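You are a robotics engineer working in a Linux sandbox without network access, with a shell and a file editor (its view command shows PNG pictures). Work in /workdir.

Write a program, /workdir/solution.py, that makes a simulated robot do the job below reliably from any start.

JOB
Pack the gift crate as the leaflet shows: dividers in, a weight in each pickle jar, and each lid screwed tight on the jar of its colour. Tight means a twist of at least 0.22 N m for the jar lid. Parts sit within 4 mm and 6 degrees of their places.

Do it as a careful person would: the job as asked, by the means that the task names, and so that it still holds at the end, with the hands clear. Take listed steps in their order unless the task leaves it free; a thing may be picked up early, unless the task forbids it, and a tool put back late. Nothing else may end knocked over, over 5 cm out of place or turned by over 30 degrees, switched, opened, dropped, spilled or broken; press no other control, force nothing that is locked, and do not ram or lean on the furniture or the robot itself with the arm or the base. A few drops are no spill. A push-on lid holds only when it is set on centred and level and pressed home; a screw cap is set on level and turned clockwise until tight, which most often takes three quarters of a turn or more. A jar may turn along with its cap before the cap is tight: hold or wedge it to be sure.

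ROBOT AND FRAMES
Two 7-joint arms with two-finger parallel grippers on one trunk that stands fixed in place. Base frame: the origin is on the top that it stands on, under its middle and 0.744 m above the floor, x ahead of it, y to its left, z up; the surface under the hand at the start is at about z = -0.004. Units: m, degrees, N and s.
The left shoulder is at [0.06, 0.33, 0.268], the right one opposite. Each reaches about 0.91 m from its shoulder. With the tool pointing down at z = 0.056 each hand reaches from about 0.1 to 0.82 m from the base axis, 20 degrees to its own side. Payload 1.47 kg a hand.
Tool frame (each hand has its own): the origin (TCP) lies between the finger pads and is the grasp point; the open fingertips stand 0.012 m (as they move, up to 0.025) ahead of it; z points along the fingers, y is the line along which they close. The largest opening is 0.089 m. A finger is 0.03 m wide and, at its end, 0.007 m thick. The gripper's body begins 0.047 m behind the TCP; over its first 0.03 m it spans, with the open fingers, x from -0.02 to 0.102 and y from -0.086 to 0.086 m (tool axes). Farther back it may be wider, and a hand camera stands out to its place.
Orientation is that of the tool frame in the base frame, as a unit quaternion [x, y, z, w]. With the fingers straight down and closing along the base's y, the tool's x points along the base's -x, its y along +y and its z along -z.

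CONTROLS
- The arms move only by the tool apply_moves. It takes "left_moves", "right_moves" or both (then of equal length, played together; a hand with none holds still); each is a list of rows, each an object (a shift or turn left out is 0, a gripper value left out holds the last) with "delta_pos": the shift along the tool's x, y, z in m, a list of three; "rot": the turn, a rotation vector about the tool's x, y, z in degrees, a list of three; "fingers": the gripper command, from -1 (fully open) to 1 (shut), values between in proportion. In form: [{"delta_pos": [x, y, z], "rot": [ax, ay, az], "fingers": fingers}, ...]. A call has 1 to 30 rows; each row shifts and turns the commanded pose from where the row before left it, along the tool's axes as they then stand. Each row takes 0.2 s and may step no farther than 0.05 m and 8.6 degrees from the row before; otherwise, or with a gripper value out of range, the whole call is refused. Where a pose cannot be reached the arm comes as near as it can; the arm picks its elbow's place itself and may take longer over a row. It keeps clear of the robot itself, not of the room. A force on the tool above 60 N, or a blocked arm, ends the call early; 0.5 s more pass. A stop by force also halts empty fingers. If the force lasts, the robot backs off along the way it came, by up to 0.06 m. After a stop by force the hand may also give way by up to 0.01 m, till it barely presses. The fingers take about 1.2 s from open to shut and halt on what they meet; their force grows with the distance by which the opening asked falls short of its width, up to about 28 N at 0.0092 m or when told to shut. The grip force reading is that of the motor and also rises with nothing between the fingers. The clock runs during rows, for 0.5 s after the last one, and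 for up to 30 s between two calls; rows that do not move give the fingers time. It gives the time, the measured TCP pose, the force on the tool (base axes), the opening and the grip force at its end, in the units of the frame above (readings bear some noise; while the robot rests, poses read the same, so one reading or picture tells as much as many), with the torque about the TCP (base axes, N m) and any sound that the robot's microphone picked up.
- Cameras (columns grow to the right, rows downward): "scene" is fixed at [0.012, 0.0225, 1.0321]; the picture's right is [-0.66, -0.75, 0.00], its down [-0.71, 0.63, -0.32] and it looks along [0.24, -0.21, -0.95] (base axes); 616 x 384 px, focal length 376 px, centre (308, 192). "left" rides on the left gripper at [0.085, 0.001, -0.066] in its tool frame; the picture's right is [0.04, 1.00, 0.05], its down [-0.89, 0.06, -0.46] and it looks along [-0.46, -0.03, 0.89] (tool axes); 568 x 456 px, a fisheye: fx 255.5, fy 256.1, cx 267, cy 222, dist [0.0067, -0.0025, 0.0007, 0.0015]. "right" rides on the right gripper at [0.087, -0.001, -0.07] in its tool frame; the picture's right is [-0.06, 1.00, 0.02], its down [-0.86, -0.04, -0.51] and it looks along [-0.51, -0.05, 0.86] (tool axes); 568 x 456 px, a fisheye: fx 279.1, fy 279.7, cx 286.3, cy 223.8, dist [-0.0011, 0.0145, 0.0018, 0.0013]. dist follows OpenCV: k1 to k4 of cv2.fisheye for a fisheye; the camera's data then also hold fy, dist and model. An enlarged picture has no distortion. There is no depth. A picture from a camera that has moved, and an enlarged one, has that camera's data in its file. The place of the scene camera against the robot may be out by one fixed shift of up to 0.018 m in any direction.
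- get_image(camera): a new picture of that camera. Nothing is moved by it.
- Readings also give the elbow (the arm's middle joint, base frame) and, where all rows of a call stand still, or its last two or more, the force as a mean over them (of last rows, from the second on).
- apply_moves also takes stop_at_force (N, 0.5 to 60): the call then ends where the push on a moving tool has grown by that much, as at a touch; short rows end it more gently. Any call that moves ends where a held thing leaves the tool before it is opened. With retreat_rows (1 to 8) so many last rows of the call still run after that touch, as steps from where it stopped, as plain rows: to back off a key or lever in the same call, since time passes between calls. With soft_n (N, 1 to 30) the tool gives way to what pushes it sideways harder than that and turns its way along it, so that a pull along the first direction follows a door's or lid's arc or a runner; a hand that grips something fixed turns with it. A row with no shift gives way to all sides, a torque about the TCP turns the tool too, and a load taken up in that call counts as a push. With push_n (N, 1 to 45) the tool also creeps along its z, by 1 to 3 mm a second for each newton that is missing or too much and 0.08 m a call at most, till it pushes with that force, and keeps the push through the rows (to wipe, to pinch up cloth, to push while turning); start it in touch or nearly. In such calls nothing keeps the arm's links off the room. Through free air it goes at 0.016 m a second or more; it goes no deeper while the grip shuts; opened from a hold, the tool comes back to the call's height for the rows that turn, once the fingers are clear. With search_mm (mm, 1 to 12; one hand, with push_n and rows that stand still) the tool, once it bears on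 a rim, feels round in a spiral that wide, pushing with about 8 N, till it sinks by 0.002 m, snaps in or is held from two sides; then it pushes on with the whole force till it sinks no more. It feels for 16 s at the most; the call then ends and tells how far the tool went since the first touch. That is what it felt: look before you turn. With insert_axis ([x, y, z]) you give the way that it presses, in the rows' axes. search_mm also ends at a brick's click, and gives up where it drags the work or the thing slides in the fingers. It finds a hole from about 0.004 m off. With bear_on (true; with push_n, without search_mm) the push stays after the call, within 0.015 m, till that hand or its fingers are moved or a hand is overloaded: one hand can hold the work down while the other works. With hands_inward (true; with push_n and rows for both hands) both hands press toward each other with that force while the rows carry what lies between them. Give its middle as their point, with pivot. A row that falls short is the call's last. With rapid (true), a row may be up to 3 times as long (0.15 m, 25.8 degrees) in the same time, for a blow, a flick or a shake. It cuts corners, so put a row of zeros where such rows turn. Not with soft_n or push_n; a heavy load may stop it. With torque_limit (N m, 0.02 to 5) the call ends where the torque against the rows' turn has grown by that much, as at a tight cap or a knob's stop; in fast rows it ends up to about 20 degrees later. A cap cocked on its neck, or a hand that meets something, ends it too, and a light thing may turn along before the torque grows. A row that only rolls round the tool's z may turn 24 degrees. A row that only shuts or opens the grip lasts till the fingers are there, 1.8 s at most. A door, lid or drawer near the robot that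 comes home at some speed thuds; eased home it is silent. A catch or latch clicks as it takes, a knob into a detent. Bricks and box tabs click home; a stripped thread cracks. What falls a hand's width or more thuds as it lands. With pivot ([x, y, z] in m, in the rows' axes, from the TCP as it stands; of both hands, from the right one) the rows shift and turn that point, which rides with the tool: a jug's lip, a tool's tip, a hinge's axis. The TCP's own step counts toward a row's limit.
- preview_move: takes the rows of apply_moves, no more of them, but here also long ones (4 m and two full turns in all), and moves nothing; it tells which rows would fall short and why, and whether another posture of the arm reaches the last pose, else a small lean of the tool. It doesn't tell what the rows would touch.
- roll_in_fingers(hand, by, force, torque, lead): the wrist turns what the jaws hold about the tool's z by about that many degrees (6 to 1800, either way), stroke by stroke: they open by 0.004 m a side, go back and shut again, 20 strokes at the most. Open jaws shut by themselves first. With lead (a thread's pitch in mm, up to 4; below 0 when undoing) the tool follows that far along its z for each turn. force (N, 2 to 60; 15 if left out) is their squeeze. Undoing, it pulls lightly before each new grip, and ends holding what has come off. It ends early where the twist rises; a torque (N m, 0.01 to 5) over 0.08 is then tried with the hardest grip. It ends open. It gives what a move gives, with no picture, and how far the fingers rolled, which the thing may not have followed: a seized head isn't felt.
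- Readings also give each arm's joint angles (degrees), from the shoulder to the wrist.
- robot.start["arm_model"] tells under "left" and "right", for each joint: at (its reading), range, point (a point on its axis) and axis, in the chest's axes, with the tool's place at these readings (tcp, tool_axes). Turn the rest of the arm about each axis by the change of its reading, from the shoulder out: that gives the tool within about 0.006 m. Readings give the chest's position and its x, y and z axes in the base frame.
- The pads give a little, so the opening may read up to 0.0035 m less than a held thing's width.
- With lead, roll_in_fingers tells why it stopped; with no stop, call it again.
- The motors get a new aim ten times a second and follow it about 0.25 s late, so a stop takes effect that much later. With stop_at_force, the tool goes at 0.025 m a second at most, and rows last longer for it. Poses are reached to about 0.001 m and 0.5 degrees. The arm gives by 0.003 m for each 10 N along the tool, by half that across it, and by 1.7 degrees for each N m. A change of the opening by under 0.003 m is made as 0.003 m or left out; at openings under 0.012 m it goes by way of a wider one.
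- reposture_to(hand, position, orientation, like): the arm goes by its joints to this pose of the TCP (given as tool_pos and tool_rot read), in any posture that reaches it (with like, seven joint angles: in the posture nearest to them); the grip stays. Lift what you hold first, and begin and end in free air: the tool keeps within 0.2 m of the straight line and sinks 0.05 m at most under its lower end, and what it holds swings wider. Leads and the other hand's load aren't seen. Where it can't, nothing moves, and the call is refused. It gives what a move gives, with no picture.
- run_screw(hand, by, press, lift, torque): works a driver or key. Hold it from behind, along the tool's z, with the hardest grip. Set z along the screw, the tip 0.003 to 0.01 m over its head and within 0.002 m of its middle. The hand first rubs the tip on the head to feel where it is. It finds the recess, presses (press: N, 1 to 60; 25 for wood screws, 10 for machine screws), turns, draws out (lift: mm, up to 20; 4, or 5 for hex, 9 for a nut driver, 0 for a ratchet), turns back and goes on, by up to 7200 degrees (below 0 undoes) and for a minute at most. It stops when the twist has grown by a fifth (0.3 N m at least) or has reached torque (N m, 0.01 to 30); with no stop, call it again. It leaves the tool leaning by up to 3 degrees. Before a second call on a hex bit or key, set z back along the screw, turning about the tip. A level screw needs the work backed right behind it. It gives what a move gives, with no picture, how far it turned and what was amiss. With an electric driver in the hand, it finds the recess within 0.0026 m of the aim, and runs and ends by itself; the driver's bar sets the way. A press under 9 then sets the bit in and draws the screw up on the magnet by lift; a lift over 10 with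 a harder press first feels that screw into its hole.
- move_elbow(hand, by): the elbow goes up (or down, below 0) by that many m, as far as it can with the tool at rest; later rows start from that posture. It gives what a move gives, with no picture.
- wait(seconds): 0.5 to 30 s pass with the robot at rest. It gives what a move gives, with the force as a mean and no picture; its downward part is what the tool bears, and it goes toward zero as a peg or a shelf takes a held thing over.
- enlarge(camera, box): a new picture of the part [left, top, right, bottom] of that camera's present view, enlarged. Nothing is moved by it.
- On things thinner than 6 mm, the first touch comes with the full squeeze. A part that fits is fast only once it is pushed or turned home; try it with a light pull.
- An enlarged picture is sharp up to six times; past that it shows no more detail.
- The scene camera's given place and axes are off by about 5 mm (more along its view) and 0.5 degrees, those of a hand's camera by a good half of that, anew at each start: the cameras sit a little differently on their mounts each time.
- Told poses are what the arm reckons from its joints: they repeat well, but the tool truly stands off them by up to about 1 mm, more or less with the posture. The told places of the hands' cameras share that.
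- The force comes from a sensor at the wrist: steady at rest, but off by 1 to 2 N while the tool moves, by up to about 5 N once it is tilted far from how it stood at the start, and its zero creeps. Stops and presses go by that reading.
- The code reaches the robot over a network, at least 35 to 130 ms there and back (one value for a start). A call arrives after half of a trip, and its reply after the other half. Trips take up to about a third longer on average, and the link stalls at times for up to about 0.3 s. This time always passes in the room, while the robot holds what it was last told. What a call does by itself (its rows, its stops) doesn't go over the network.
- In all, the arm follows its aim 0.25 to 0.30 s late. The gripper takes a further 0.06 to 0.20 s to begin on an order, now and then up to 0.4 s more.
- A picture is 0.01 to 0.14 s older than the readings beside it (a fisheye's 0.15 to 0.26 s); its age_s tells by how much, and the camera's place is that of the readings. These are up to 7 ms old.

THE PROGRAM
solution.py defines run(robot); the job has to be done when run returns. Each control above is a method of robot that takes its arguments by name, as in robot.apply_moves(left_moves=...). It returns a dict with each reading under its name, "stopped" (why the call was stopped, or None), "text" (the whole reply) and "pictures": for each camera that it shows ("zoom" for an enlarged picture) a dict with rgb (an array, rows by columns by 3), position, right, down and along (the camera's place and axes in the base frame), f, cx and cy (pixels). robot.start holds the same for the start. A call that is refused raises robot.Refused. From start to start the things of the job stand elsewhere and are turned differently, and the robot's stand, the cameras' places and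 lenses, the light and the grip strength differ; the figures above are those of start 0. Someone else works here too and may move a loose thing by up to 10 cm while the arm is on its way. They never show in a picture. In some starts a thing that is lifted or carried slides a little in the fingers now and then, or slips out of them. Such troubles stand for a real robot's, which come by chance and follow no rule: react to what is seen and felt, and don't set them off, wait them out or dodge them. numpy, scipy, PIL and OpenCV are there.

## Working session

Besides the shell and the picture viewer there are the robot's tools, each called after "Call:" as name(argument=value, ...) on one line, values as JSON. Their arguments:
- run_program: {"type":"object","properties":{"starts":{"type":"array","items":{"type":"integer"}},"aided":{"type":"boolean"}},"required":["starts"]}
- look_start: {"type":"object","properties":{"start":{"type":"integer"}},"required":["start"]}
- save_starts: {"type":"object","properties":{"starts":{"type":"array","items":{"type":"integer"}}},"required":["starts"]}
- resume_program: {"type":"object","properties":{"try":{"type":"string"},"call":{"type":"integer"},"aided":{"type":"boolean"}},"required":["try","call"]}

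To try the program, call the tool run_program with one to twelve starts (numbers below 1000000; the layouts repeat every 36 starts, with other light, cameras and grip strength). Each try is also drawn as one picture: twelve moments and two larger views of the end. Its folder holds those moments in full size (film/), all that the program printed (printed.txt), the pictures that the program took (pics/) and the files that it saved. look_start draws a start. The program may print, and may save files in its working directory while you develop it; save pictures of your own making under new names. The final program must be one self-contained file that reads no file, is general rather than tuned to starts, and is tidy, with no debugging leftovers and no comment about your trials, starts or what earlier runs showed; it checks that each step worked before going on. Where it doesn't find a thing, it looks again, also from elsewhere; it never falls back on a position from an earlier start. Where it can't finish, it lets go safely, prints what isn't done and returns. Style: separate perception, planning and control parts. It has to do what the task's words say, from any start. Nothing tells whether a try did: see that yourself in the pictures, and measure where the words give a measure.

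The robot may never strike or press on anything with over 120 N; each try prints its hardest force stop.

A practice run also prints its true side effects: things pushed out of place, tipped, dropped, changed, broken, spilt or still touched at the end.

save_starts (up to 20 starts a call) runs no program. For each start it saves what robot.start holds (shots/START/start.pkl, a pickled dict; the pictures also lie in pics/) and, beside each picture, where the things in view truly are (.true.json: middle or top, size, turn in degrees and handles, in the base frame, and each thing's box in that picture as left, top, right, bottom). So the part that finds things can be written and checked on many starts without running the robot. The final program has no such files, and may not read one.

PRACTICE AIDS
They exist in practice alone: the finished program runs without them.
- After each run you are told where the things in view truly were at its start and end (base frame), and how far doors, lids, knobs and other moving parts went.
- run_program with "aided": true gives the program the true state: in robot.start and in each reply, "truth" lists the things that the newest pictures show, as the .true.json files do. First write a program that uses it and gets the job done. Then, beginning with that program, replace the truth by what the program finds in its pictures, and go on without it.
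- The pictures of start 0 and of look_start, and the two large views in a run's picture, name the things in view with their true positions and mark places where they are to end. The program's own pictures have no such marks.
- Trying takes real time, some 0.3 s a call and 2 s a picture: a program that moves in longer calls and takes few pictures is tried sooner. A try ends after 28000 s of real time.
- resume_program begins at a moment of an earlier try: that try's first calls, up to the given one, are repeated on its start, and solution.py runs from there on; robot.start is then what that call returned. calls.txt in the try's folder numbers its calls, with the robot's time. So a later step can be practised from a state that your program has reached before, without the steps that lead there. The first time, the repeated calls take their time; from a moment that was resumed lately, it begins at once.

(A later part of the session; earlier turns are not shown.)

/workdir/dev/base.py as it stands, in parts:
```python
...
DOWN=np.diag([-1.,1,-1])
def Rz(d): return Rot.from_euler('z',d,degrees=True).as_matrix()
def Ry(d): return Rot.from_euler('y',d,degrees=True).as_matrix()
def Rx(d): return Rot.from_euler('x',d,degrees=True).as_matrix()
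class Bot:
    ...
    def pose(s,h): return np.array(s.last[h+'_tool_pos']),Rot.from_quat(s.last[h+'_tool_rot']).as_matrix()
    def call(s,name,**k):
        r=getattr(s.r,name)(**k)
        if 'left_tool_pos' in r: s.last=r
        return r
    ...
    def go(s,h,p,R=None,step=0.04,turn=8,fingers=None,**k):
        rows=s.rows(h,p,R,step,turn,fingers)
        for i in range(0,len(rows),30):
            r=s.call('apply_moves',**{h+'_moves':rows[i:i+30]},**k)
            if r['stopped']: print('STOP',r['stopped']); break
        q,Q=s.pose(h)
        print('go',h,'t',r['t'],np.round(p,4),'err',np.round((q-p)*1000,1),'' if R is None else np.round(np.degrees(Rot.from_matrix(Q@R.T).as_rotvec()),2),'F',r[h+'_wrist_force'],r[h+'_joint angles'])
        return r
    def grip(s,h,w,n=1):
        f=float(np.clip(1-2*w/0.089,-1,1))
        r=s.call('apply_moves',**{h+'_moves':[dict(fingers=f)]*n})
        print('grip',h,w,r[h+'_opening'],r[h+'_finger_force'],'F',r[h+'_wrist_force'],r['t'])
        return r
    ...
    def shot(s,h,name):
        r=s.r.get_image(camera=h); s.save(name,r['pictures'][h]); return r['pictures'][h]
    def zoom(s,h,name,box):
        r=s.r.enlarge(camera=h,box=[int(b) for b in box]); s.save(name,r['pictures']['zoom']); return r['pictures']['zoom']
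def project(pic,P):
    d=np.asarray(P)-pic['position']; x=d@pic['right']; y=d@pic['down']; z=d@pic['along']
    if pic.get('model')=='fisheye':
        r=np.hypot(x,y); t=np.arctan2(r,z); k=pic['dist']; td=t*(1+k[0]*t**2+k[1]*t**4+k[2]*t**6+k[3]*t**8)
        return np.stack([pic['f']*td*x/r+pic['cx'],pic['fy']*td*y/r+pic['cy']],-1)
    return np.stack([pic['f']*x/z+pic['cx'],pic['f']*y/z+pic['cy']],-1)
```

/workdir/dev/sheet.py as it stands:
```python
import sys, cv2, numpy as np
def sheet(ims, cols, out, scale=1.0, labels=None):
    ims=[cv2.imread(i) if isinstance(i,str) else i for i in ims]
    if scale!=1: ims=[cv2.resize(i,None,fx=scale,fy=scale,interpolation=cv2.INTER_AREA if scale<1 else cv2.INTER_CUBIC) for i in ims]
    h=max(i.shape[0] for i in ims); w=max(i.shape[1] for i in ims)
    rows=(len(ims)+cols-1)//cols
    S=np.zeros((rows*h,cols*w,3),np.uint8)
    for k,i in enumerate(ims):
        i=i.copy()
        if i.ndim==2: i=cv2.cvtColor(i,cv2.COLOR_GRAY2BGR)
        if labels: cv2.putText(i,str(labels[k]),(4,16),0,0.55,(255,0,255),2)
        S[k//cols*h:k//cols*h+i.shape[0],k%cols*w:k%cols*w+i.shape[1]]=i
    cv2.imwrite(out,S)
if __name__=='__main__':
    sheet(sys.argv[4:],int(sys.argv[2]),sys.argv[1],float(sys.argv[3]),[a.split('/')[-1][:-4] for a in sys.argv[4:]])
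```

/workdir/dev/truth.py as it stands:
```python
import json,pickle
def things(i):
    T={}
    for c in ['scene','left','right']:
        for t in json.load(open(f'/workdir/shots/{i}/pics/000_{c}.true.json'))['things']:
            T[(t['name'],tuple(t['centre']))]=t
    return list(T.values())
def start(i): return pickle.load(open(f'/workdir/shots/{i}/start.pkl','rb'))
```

View /workdir/view/a.png

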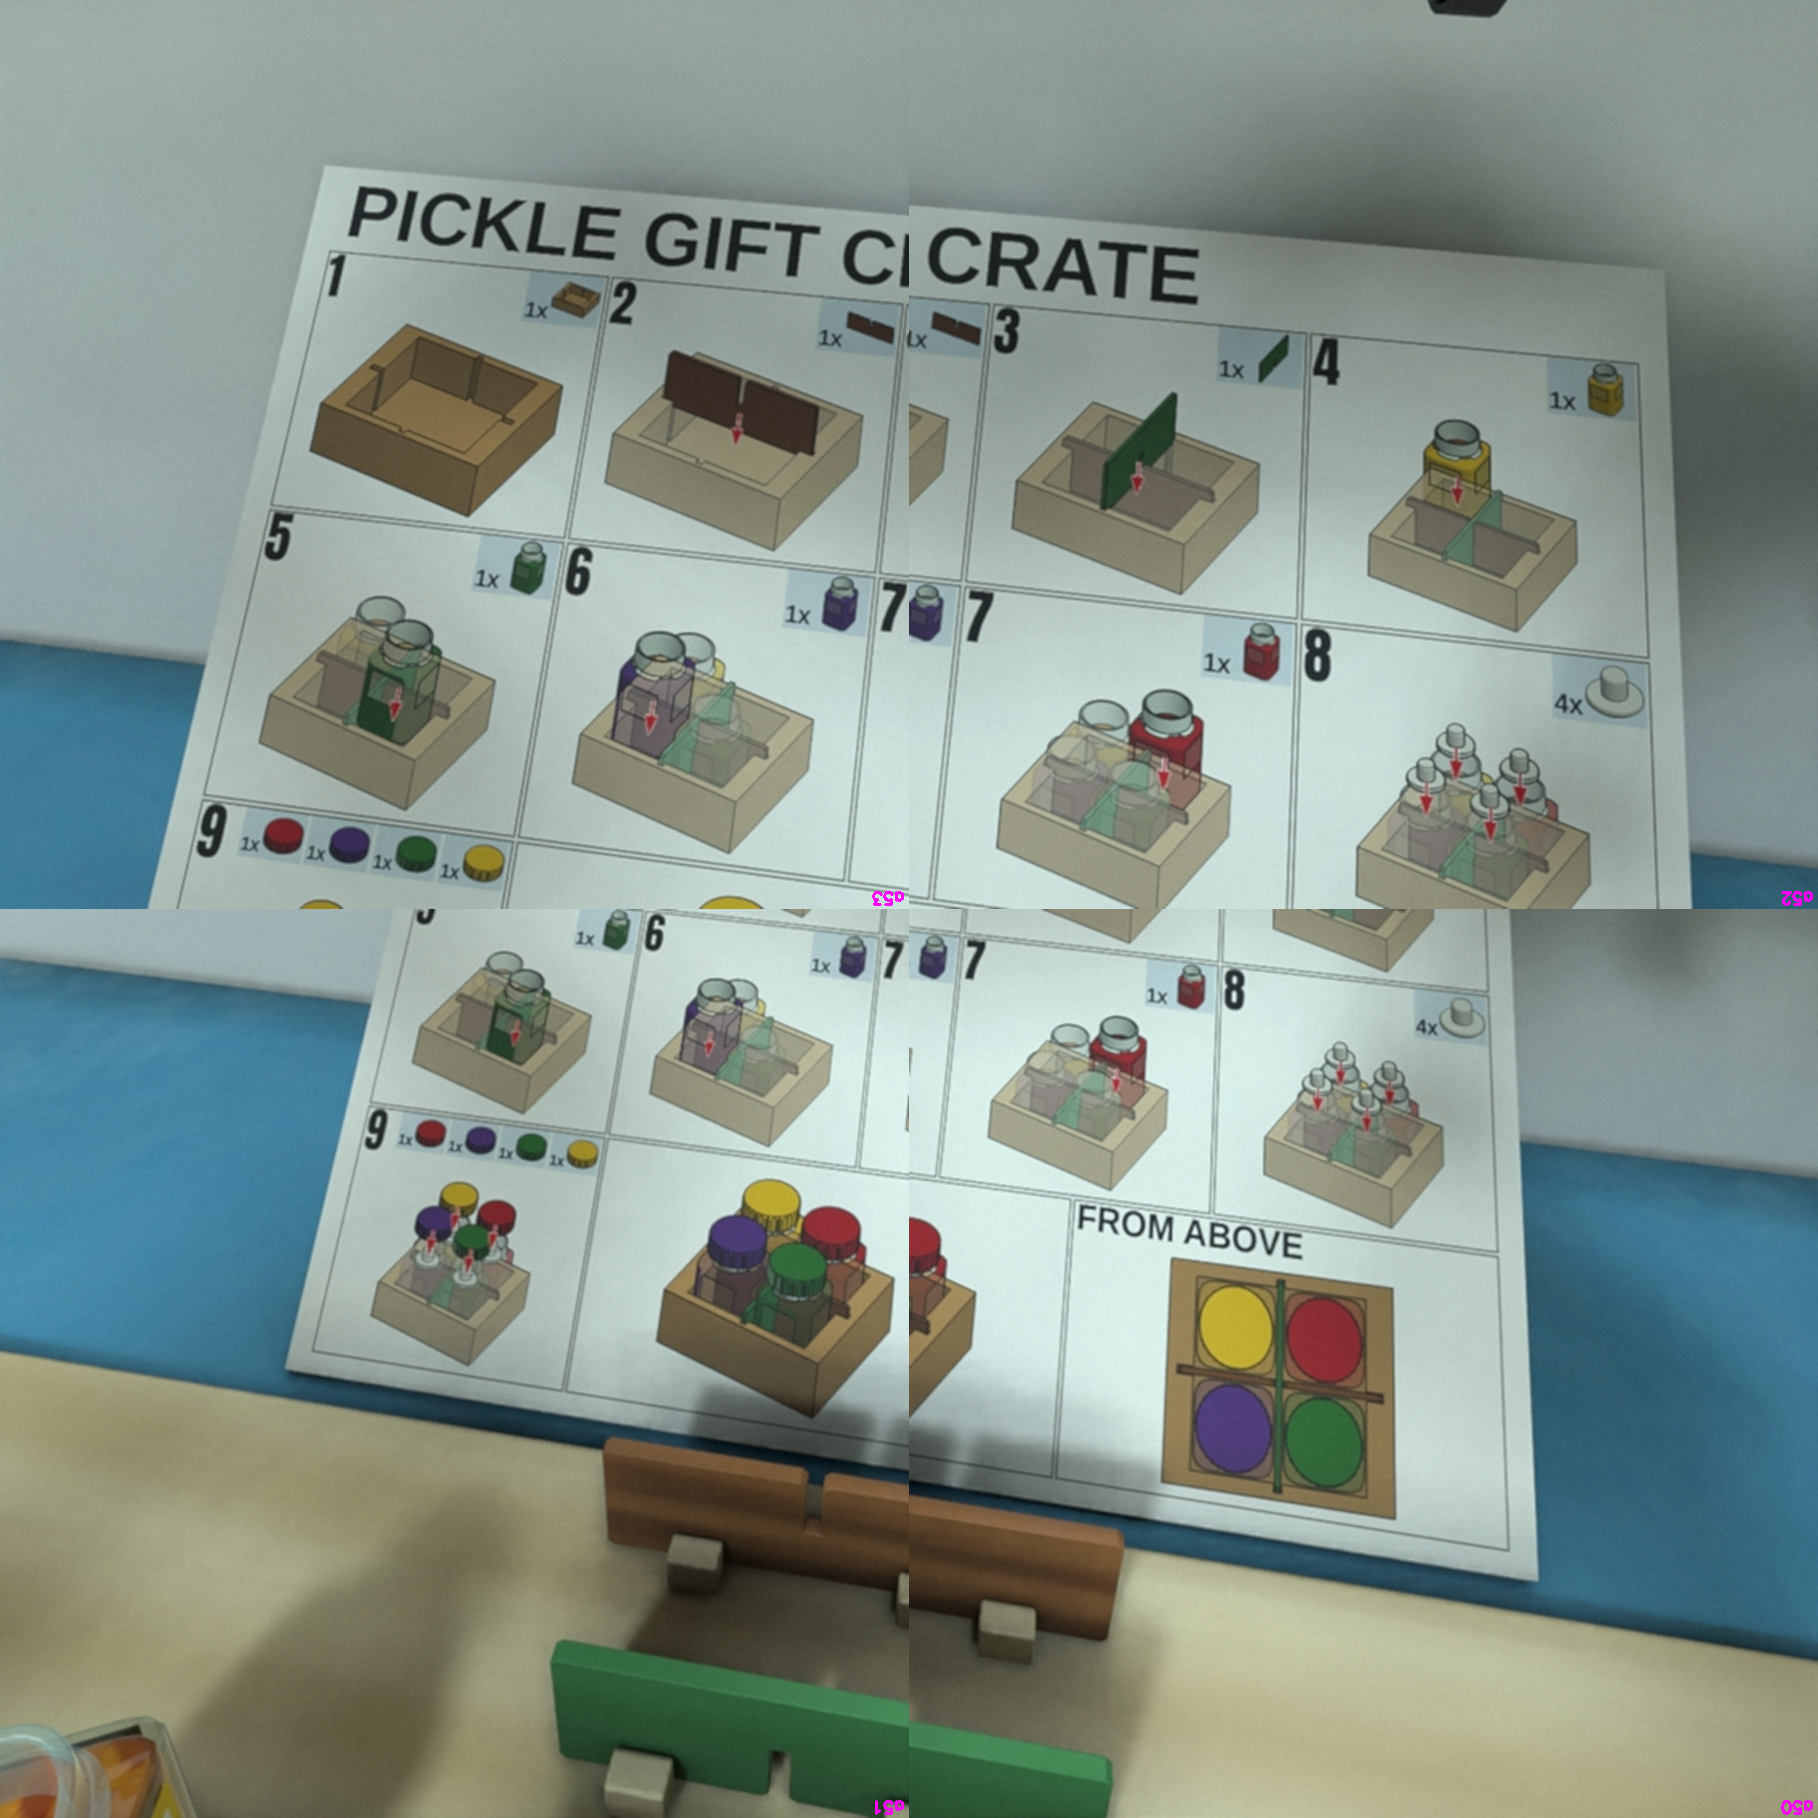

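View /workdir/view/b.png

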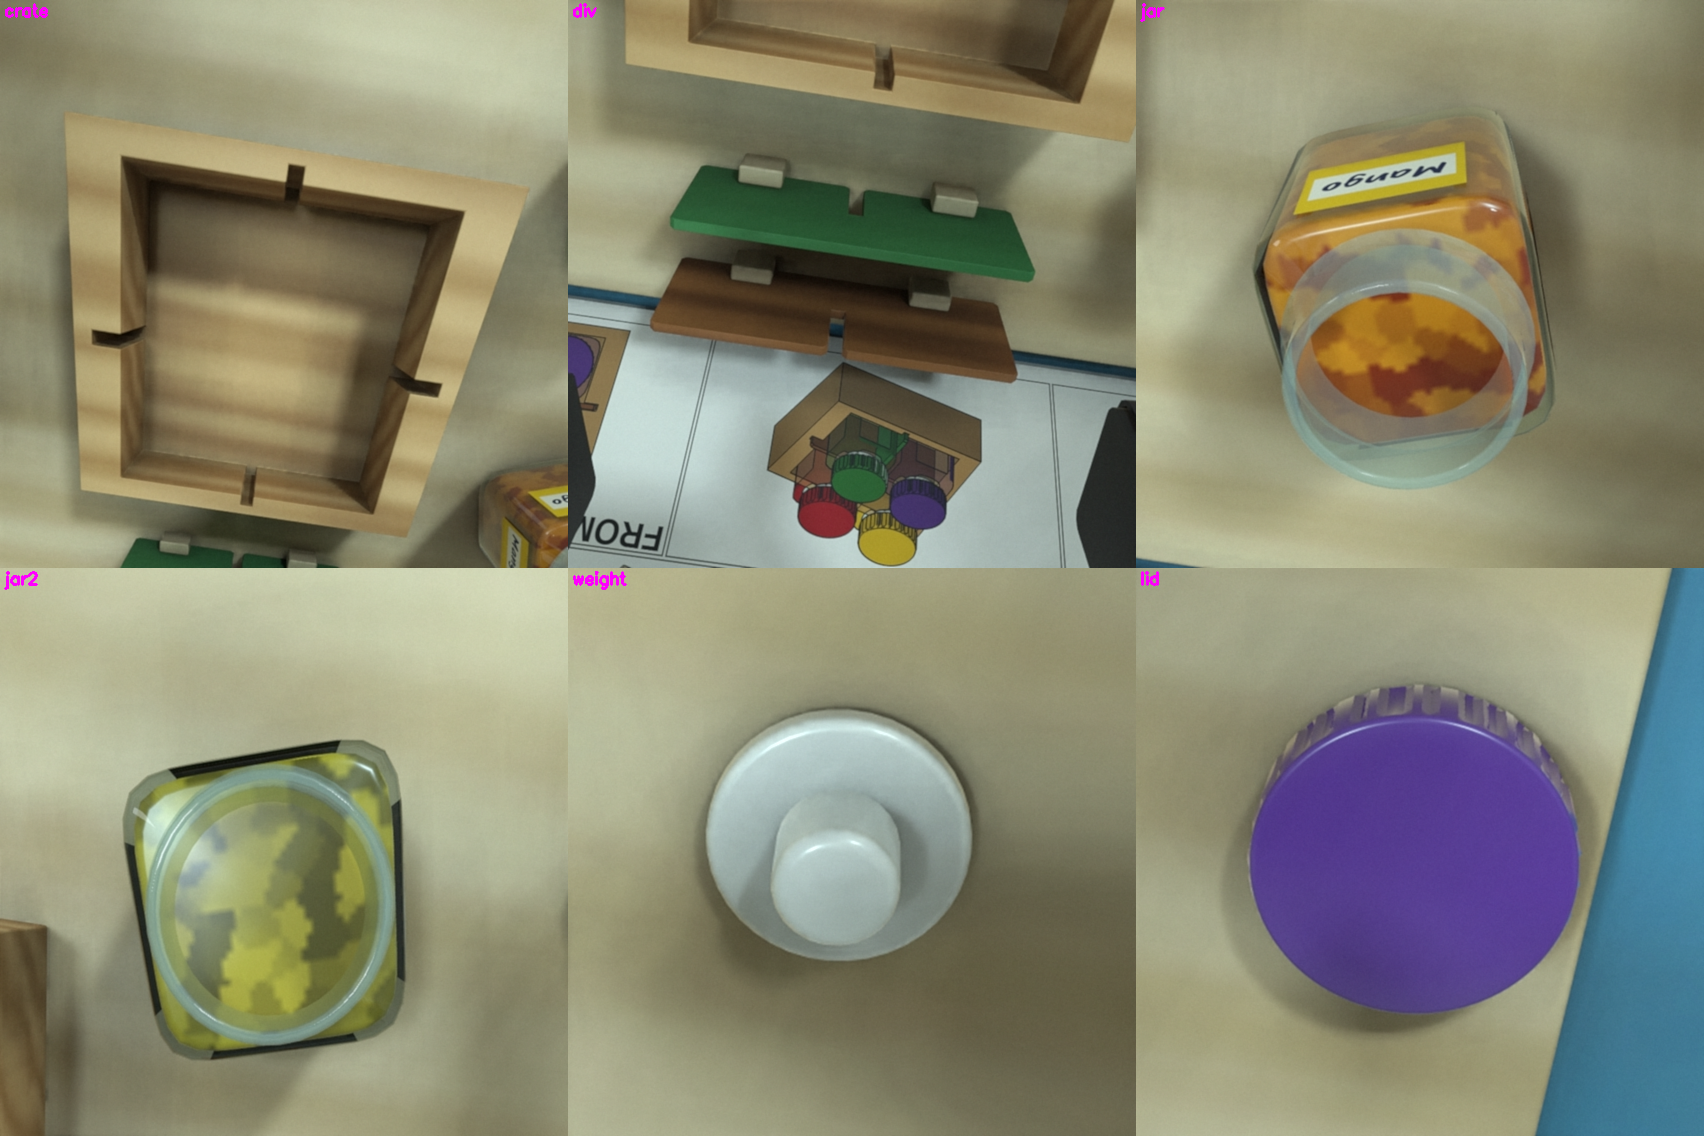

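```bash
cd /workdir
cat > dev/e2.py <<'E'
def run(robot):
    b=Bot(robot)
    T=robot.start['truth']
    g=lambda n:[t for t in T if n in t['name']]
    c=np.array(g('gift crate')[0]['centre']); c[2]=g('gift crate')[0]['foot_top_z'][1]
    # finger pictures: right hand looks at left fingers
    b.go('left',[0.38,0.05,0.2],Rz(0)@DOWN)
    b.grip('left',0.048)
    b.go('right',[0.38,-0.11,0.24],Rx(50)@Rz(90)@DOWN)
    p=b.shot('right','f0'); u=project(p,[0.38,0.05,0.205]); b.zoom('right','f1',[u[0]-70,max(0,u[1]-70),u[0]+70,u[1]+70])
    b.go('left',[0.38,0.05,0.2],Rz(-90)@DOWN)
    p=b.shot('right','f2'); u=project(p,[0.38,0.05,0.205]); b.zoom('right','f3',[u[0]-90,max(0,u[1]-90),u[0]+90,u[1]+90])
    b.go('right',[0.38,-0.4,0.3],DOWN)
    h='left'
    b.go(h,[0.30,0.17,0.12],Rz(-90)@DOWN)
    for k,w in enumerate([0.089,0.06,0.04,0.02,0.0]):
        b.grip(h,w); b.call('wait',seconds=0.5); p=b.shot(h,f'g{k}w'); b.zoom(h,f'g{k}',[140,190,400,450])
    b.grip(h,0.089)
    k=0
    for yaw,tilt,H in [(0,0,0.15),(-45,0,0.15),(-90,0,0.15),(-135,0,0.15),(-180,0,0.15),(-180,25,0.15),(-90,25,0.15),(0,25,0.15),(0,0,0.24),(-90,-10,0.15),(-90,0,0.24)]:
        R=Rz(yaw)@Ry(tilt)@DOWN
        cam=R@np.array([0.085,0,-0.066])
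        P=c+[0,0,H+0.05]-cam+Rz(yaw)@np.array([-0.04 if tilt<=0 else 0,0,0])
        b.go(h,P,R); b.call('wait',seconds=0.5)
        p=b.shot(h,f'c{k}w'); u=project(p,c); half=110*0.2/(H+0.05)
        b.zoom(h,f'c{k}',[u[0]-half,max(0,u[1]-half),u[0]+half,u[1]+half]); k+=1
E
cat dev/base.py dev/e2.py > solution.py
```

```text
(no output)
```

Call:
run_program(starts=[0], aided=true)

```text
start 0: the program ran to its end; ended at 62 s after 75 calls; force stops 0; side effects: none; picture: runs/005_start0/film.png
truly, at the start (base frame, m): long divider middle [0.494, -0.155, 0.029], turned 84.0 degrees; short divider middle [0.451, -0.151, 0.029], turned 84.0 degrees; mango pickle jar middle [0.41, 0.003, 0.047], turned 15.0 degrees; pickle weight middle [0.268, 0.096, 0.016], turned 97.0 degrees; lime pickle jar middle [0.274, 0.002, 0.047], turned 99.0 degrees; pickle weight middle [0.263, -0.3, 0.016], turned 93.0 degrees; garlic pickle jar middle [0.347, -0.31, 0.047], turned -118.0 degrees; pickle weight middle [0.371, 0.151, 0.016], turned 99.0 degrees; chilli pickle jar middle [0.195, -0.318, 0.047], turned 178.0 degrees; pickle weight middle [0.22, -0.455, 0.016], turned -29.0 degrees; jar lid middle [0.275, -0.482, 0.014], turned 68.0 degrees; jar lid middle [0.438, -0.455, 0.014], turned -105.0 degrees; jar lid middle [0.455, 0.21, 0.014], turned 66.0 degrees; jar lid middle [0.358, 0.236, 0.014], turned 155.0 degrees; pickle crate leaflet middle [0.622, -0.168, 0.129], turned -96.0 degrees; gift crate middle [0.337, -0.139, 0.029], turned -96.0 degrees
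truly, at the end (base frame, m): long divider middle [0.494, -0.155, 0.029], turned 84.0 degrees; short divider middle [0.451, -0.151, 0.029], turned 84.0 degrees; mango pickle jar middle [0.41, 0.003, 0.047], turned 15.0 degrees; pickle weight middle [0.268, 0.096, 0.016], turned 97.0 degrees; lime pickle jar middle [0.274, 0.002, 0.047], turned 99.0 degrees; pickle weight middle [0.263, -0.3, 0.016], turned 93.0 degrees; garlic pickle jar middle [0.347, -0.31, 0.047], turned -118.0 degrees; pickle weight middle [0.371, 0.151, 0.016], turned 99.0 degrees; chilli pickle jar middle [0.195, -0.318, 0.047], turned 178.0 degrees; pickle weight middle [0.22, -0.455, 0.016], turned -29.0 degrees; jar lid middle [0.275, -0.482, 0.014], turned 68.0 degrees; jar lid middle [0.438, -0.455, 0.014], turned -105.0 degrees; jar lid middle [0.455, 0.21, 0.014], turned 66.0 degrees; jar lid middle [0.358, 0.236, 0.014], turned 155.0 degrees; gift crate middle [0.337, -0.139, 0.029], turned -96.0 degrees; pickle crate board middle [0.347, -0.14, 0.008], turned -96.0 degrees
11  0.24] err [-0.2  1.2 -0.1] [-0.24  0.19  0.18] F [0.1, 0.1, -0.2] [-17.9, -25.9, 25.7, 147.7, 67.1, 70.6, 62.4]
go left t 10.3 [0.38 0.05 0.2 ] err [ 0.4 -0.7 -0.6] [-0.08  0.08 -0.16] F [-0.2, 0.0, 0.1] [149.9, -90.2, -62.4, 121.6, -74.7, 113.2, -175.4]
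go right t 13.9 [ 0.38 -0.4   0.3 ] err [ 0.3 -0.3  0.5] [ 0.23 -0.11  0.  ] F [0.2, -0.4, 0.2] [-58.9, -37.9, 34.6, 131.7, 20.9, 81.7, 146.5]
go left t 15.5 [0.3  0.17 0.12] err [-0.6 -0.1  0.2] [-0.24 -0.08 -0.  ] F [0.1, 0.0, 0.5] [122.6, -111.0, -65.5, 153.2, -77.9, 119.4, -175.6]
grip left 0.089 0.0884 0.0 F [0.1, -0.1, 0.0] 17.1
grip left 0.06 0.0604 0.1 F [0.0, 0.0, 0.0] 19.8
grip left 0.04 0.0403 0.0 F [0.1, 0.0, 0.2] 22.5
grip left 0.02 0.0205 0.1 F [0.1, -0.1, 0.0] 25.2
grip left 0.0 0.0 20.3 F [0.2, -0.1, 0.1] 27.9
grip left 0.089 0.0888 0.2 F [0.2, 0.0, 0.2] 31.4
go left t 35.2 [ 0.382 -0.139  0.184] err [-2.3 15.6 -3.4] [ 0.   -0.11 -4.13] F [0.0, -0.1, 0.3] [175.4, -58.2, -92.3, 96.9, -58.6, 84.3, -94.1]
go left t 38.2 [ 0.3688 -0.1708  0.184 ] err [10.8 47.5 -3.5] [-0.04 -0.11 39.84] F [0.2, 0.0, 0.1] [175.4, -58.3, -92.2, 96.9, -58.7, 84.4, -95.1]
go left t 40.5 [ 0.337 -0.184  0.184] err [43.3 60.2 -2.2] [-0.09 -0.09 84.27] F [0.0, -0.2, 0.1] [175.6, -58.3, -92.2, 96.6, -58.7, 84.6, -95.7]
go left t 42.8 [ 0.3052 -0.1708  0.184 ] err [73.7 45.9 -2.4] [ -0.68   0.18 125.82] F [0.1, 0.1, 0.3] [175.4, -57.5, -92.7, 97.2, -58.3, 83.6, -99.1]
go left t 46.9 [ 0.292 -0.139  0.184] err [53.7  9.5 -0.3] [ -0.66   0.52 101.28] F [-0.2, -0.1, 0.1] [175.3, -53.0, -93.6, 101.3, -54.1, 79.7, -166.3]
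go left t 49.1 [ 0.2879 -0.139   0.1543] err [57.9  9.5 29.4] [-22.46  18.77  98.26] F [-0.1, 0.1, 0.2] [175.2, -54.2, -92.7, 101.2, -55.1, 80.5, -167.1]
go left t 51.4 [ 0.337  -0.1881  0.1543] err [ 8.8 58.6 29.3] [-25.66  -2.29   9.96] F [0.0, 0.1, 0.2] [175.2, -54.1, -92.8, 101.2, -55.1, 80.5, -167.1]
go left t 53.7 [ 0.3861 -0.139   0.1543] err [-38.4   9.8  29.1] [-17.69 -21.52 -77.46] F [-0.2, -0.1, 0.3] [175.3, -54.1, -93.0, 101.0, -55.0, 80.5, -166.3]
go left t 56.1 [ 0.382 -0.139  0.274] err [-27.8   9.6 -77.9] [ -0.61  -0.61 -68.4 ] F [0.0, 0.1, 0.1] [175.4, -57.0, -89.8, 98.8, -57.5, 84.6, -155.6]
go left t 58.5 [ 0.337  -0.1942  0.1998] err [17.4 63.  -4.1] [ 8.75  1.52 21.06] F [0.2, 0.1, 0.0] [175.5, -57.0, -89.9, 98.8, -57.9, 84.2, -155.9]
go left t 60.7 [ 0.337 -0.184  0.274] err [ 17.5  51.8 -76.4] [-1.47 -0.   20.52] F [0.1, -0.1, 0.3] [175.4, -57.2, -89.6, 98.7, -57.7, 84.2, -156.6]
```

```bash
cd /workdir/runs/005_start0; python3 ../../dev/sheet.py ../../view/a.png 3 1.0 f1.png f3.png g0w.png g2.png g3.png g4.png
```

```text
(no output)
```

View /workdir/view/a.png

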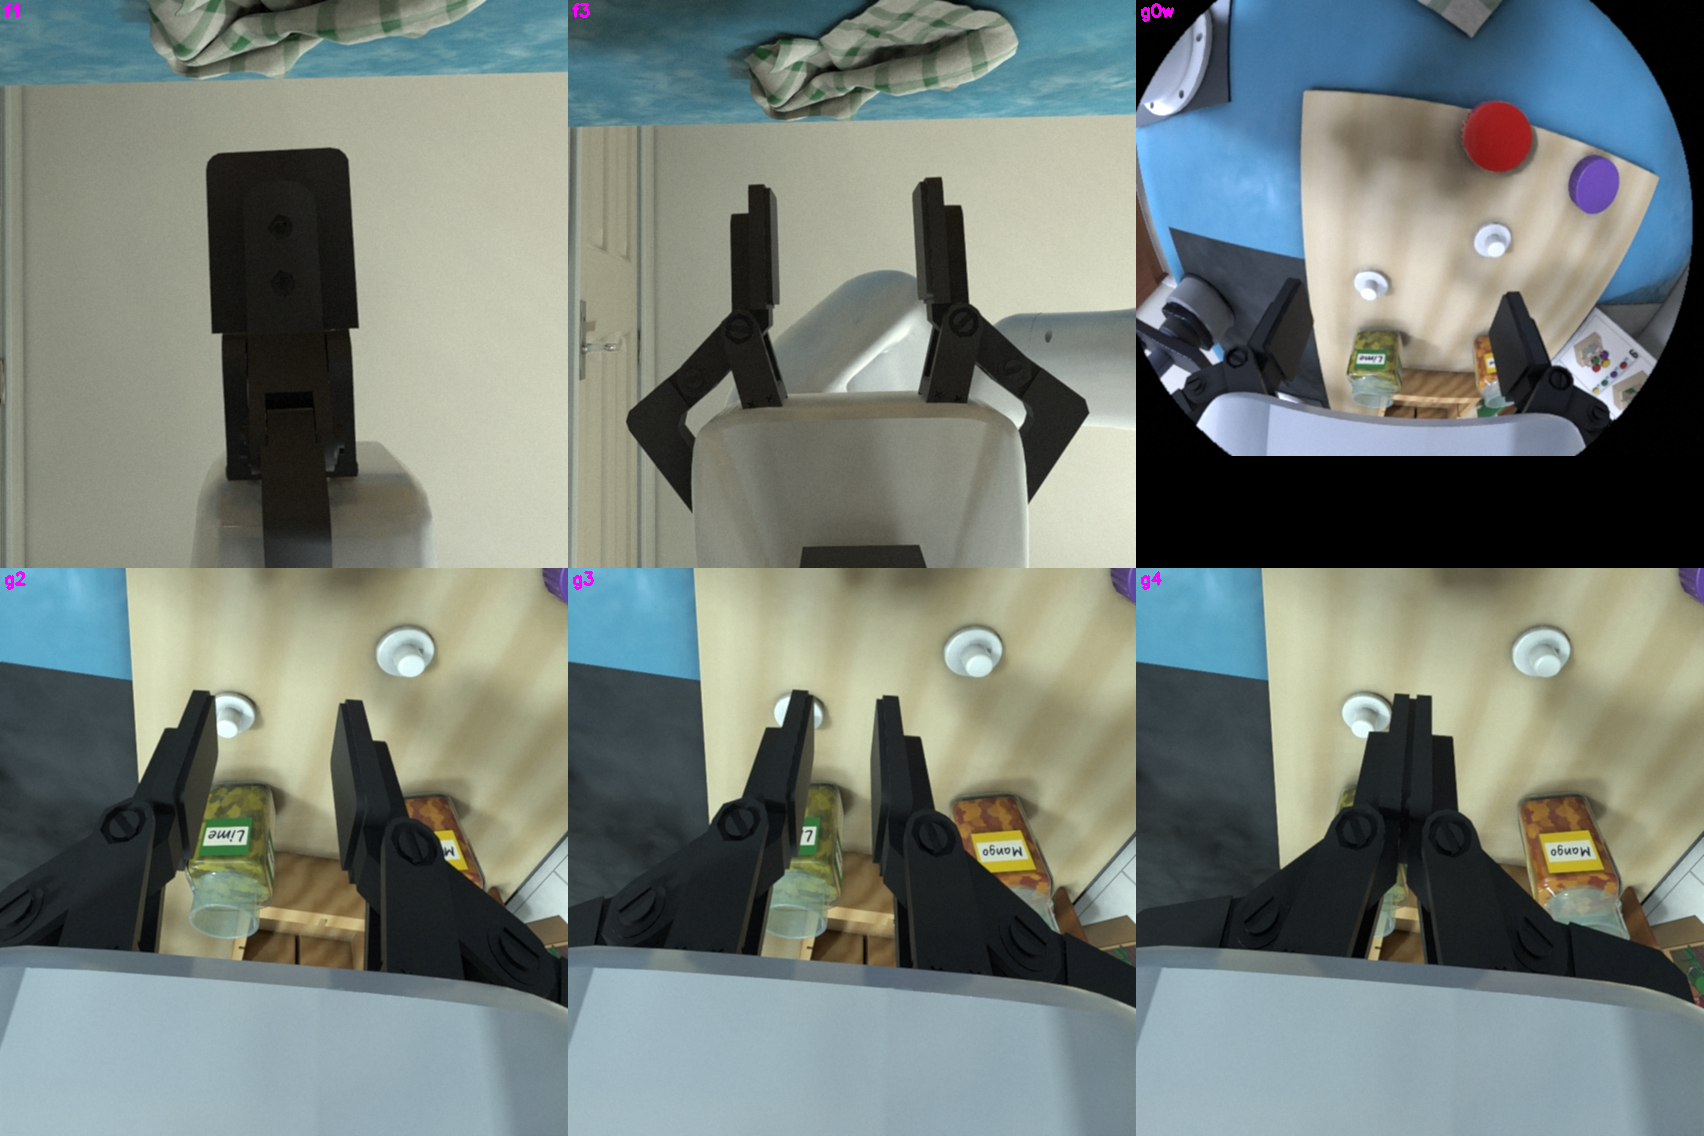

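```bash
cd /workdir
cat > dev/e3.py <<'E'
def run(robot):
    b=Bot(robot)
    T=robot.start['truth']
    g=lambda n:[t for t in T if n in t['name']]
    c=np.array(g('gift crate')[0]['centre']); c[2]=g('gift crate')[0]['foot_top_z'][1]
    h='left'
    b.go('right',[0.3,-0.55,0.3],Rz(90)@DOWN)
    b.go(h,[0.33,0.0,0.2],Rz(90)@DOWN)
    def show(tag):
        p,R=b.pose(h); print(tag,b.last['t'],np.round(p*1000,1),b.last[h+'_tool_rot'],b.last[h+'_joint angles'])
    show('a'); b.call('wait',seconds=0.5); show('w'); b.call('wait',seconds=2); show('w')
    b.call('apply_moves',left_moves=[{}]); show('zero')
    b.call('apply_moves',left_moves=[{}]); show('zero')
    for d in [[.0003,0,0]]*4+[[-.0003,0,0]]*4+[[0,.0003,0]]*4+[[0,-.0003,0]]*4+[[0,0,.01]]*2+[[0,0,-.01]]*2:
        b.call('apply_moves',left_moves=[{'delta_pos':d}]); show(d)
    for d in [.2]*4+[-.2]*4:
        b.call('apply_moves',left_moves=[{'rot':[0,0,d]}]); show(d)
    for h,y0 in (('left',120),('right',215)):
        k=0
        for yaw,tilt,H in [(-120,0,0.15),(-60,0,0.15),(0,0,0.15),(60,0,0.15),(120,0,0.15),(120,25,0.15),(0,25,0.15),(-120,25,0.15),(-60,0,0.24),(0,-10,0.15),(60,0,0.24)]:
            yaw+=y0
            R=Rz(yaw)@Ry(tilt)@DOWN
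            cam=R@np.array([0.085,0,-0.066])
            P=c+[0,0,H+0.05]-cam+Rz(yaw)@np.array([-0.04 if tilt<=0 else 0.03,0,0])
            b.go(h,P,R); b.call('wait',seconds=0.5)
            p=b.shot(h,f'{h}{k}w'); u=project(p,c); half=120*0.2/(H+0.05)
            b.zoom(h,f'{h}{k}',[u[0]-half,max(0,u[1]-half),u[0]+half,u[1]+half]); k+=1
        for k,w in enumerate([0.089,0.06,0.02]):
            b.grip(h,w); b.call('wait',seconds=0.5); b.zoom(h,f'{h}g{k}',[140,190,420,450])
        if h=='left': b.go(h,[0.3,0.3,0.3],Rz(150)@DOWN)
E
cat dev/base.py dev/e3.py > solution.py
```

```text
(no output)
```

Call:
run_program(starts=[0], aided=true)

```text
start 0: the program ran to its end; ended at 142 s after 141 calls; force stops 0; side effects: none; picture: runs/006_start0/film.png
truly, at the start (base frame, m): long divider middle [0.494, -0.155, 0.029], turned 84.0 degrees; short divider middle [0.451, -0.151, 0.029], turned 84.0 degrees; mango pickle jar middle [0.41, 0.003, 0.047], turned 15.0 degrees; pickle weight middle [0.268, 0.096, 0.016], turned 97.0 degrees; lime pickle jar middle [0.274, 0.002, 0.047], turned 99.0 degrees; pickle weight middle [0.263, -0.3, 0.016], turned 93.0 degrees; garlic pickle jar middle [0.347, -0.31, 0.047], turned -118.0 degrees; pickle weight middle [0.371, 0.151, 0.016], turned 99.0 degrees; chilli pickle jar middle [0.195, -0.318, 0.047], turned 178.0 degrees; pickle weight middle [0.22, -0.455, 0.016], turned -29.0 degrees; jar lid middle [0.275, -0.482, 0.014], turned 68.0 degrees; jar lid middle [0.438, -0.455, 0.014], turned -105.0 degrees; jar lid middle [0.455, 0.21, 0.014], turned 66.0 degrees; jar lid middle [0.358, 0.236, 0.014], turned 155.0 degrees; pickle crate leaflet middle [0.622, -0.168, 0.129], turned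 -96.0 degrees; gift crate middle [0.337, -0.139, 0.029], turned -96.0 degrees
truly, at the end (base frame, m): long divider middle [0.494, -0.155, 0.029], turned 84.0 degrees; short divider middle [0.451, -0.151, 0.029], turned 84.0 degrees; mango pickle jar middle [0.41, 0.003, 0.047], turned 15.0 degrees; pickle weight middle [0.268, 0.096, 0.016], turned 97.0 degrees; lime pickle jar middle [0.274, 0.002, 0.047], turned 99.0 degrees; pickle weight middle [0.263, -0.3, 0.016], turned 93.0 degrees; garlic pickle jar middle [0.347, -0.31, 0.047], turned -118.0 degrees; pickle weight middle [0.371, 0.151, 0.016], turned 99.0 degrees; chilli pickle jar middle [0.195, -0.318, 0.047], turned 178.0 degrees; pickle weight middle [0.22, -0.455, 0.016], turned -29.0 degrees; jar lid middle [0.275, -0.482, 0.014], turned 68.0 degrees; jar lid middle [0.438, -0.455, 0.014], turned -105.0 degrees; jar lid middle [0.455, 0.21, 0.014], turned 66.0 degrees; jar lid middle [0.358, 0.236, 0.014], turned 155.0 degrees; gift crate middle [0.337, -0.139, 0.029], turned -96.0 degrees; pickle crate board middle [0.347, -0.14, 0.008], turned -96.0 degrees
8, -141.2]
go left t 70.0 [ 0.3595 -0.1     0.274 ] err [-0.4  1.   0.2] [-0.3  -0.17 -0.1 ] F [0.1, -0.2, 0.2] [77.5, 9.4, -24.5, 98.9, 4.1, 72.3, -68.0]
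go left t 73.7 [ 0.3094 -0.0912  0.1998] err [ 0.6 -0.5 -0.9] [ 0.45 -0.07  0.36] F [0.0, -0.1, 0.3] [86.0, 15.2, -29.5, 103.3, 6.9, 73.9, -5.5]
go left t 77.3 [ 0.292 -0.139  0.274] err [0.2 0.5 0.2] [-0.11  0.11  0.23] F [0.3, -0.4, 0.1] [92.2, 10.1, -31.3, 98.6, 5.6, 72.8, 59.8]
grip left 0.089 0.0888 0.1 F [0.2, -0.1, 0.2] 79.7
grip left 0.06 0.0601 0.0 F [0.2, -0.2, 0.2] 82.4
grip left 0.02 0.0201 0.0 F [0.1, -0.2, 0.1] 85.3
go left t 90.2 [0.3 0.3 0.3] err [0.9 0.4 0.1] [-0.11  0.03 -0.13] F [0.0, -0.1, 0.2] [73.2, -68.0, -35.7, 140.3, -33.4, 101.1, 20.7]
go right t 93.4 [ 0.3331 -0.0942  0.184 ] err [-0.6  0.1 -0.8] [-0.25  0.23  0.11] F [0.1, -0.4, 0.1] [-29.7, -42.0, 62.5, 140.0, 39.5, 68.4, 93.2]
go right t 97.2 [ 0.2962 -0.12    0.184 ] err [-0.   0.2 -0.2] [-0.22  0.05  0.04] F [0.1, -0.1, 0.0] [-10.0, -40.5, 46.9, 148.7, 31.3, 65.4, 39.8]
go right t 100.9 [ 0.3001 -0.1648  0.184 ] err [-0.6 -0.3 -0.2] [ 0.58  0.06 -0.09] F [0.2, -0.2, 0.2] [2.7, -38.8, 29.4, 154.2, 20.9, 62.2, -18.5]
go right t 104.6 [ 0.3409 -0.1838  0.184 ] err [ 0.5  0.3 -0.3] [0.16 0.01 0.43] F [0.0, 0.1, -0.1] [11.7, -28.3, 15.0, 150.3, 8.4, 57.4, -75.1]
go right t 108.3 [ 0.3778 -0.158   0.184 ] err [ 0.2  0.1 -0.1] [-0.11  0.02 -0.07] F [0.0, -0.1, -0.2] [19.9, -17.9, 8.2, 142.6, 3.0, 55.3, -129.0]
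go right t 111.1 [ 0.4087 -0.1724  0.1543] err [ 0.6 -0.1  0.4] [ 0.24 -0.08 -0.02] F [0.2, 0.1, 0.1] [16.3, 3.5, -1.3, 124.9, 17.0, 71.9, -148.2]
go right t 116.0 [ 0.2722 -0.1844  0.1543] err [13.2  0.9  0. ] [-0.38  0.24 11.49] F [0.0, 0.1, 0.0] [11.3, -65.3, 25.6, 179.5, 44.5, 46.6, -45.9]
go right t 121.8 [ 0.3301 -0.0602  0.1543] err [ 0.2 -0.  -0.3] [ 0.07 -0.34 -0.19] F [0.1, -0.1, -0.2] [-45.9, -54.8, 86.0, 124.0, 32.7, 78.9, 104.8]
go right t 125.7 [ 0.2962 -0.12    0.274 ] err [0.3 0.2 0. ] [-0.22  0.05 -0.18] F [0.0, -0.5, 0.0] [-11.0, -43.8, 39.5, 136.8, 26.4, 80.9, 40.4]
go right t 129.4 [ 0.2918 -0.1706  0.1998] err [0.3 0.4 0.6] [0.5  0.02 0.01] F [0.4, -0.2, -0.1] [0.4, -32.1, 30.2, 145.6, 14.9, 73.5, -15.3]
go right t 133.1 [ 0.3409 -0.1838  0.274 ] err [ 0.3 -0.3 -0.1] [-0.33  0.15  0.43] F [0.0, -0.3, 0.1] [11.0, -32.5, 13.4, 138.0, 7.2, 74.1, -75.1]
grip right 0.089 0.0888 0.0 F [0.2, 0.0, 0.0] 135.3
grip right 0.06 0.0601 0.0 F [0.0, -0.1, 0.1] 138.1
grip right 0.02 0.0201 0.0 F [0.1, -0.1, 0.0] 140.8
```

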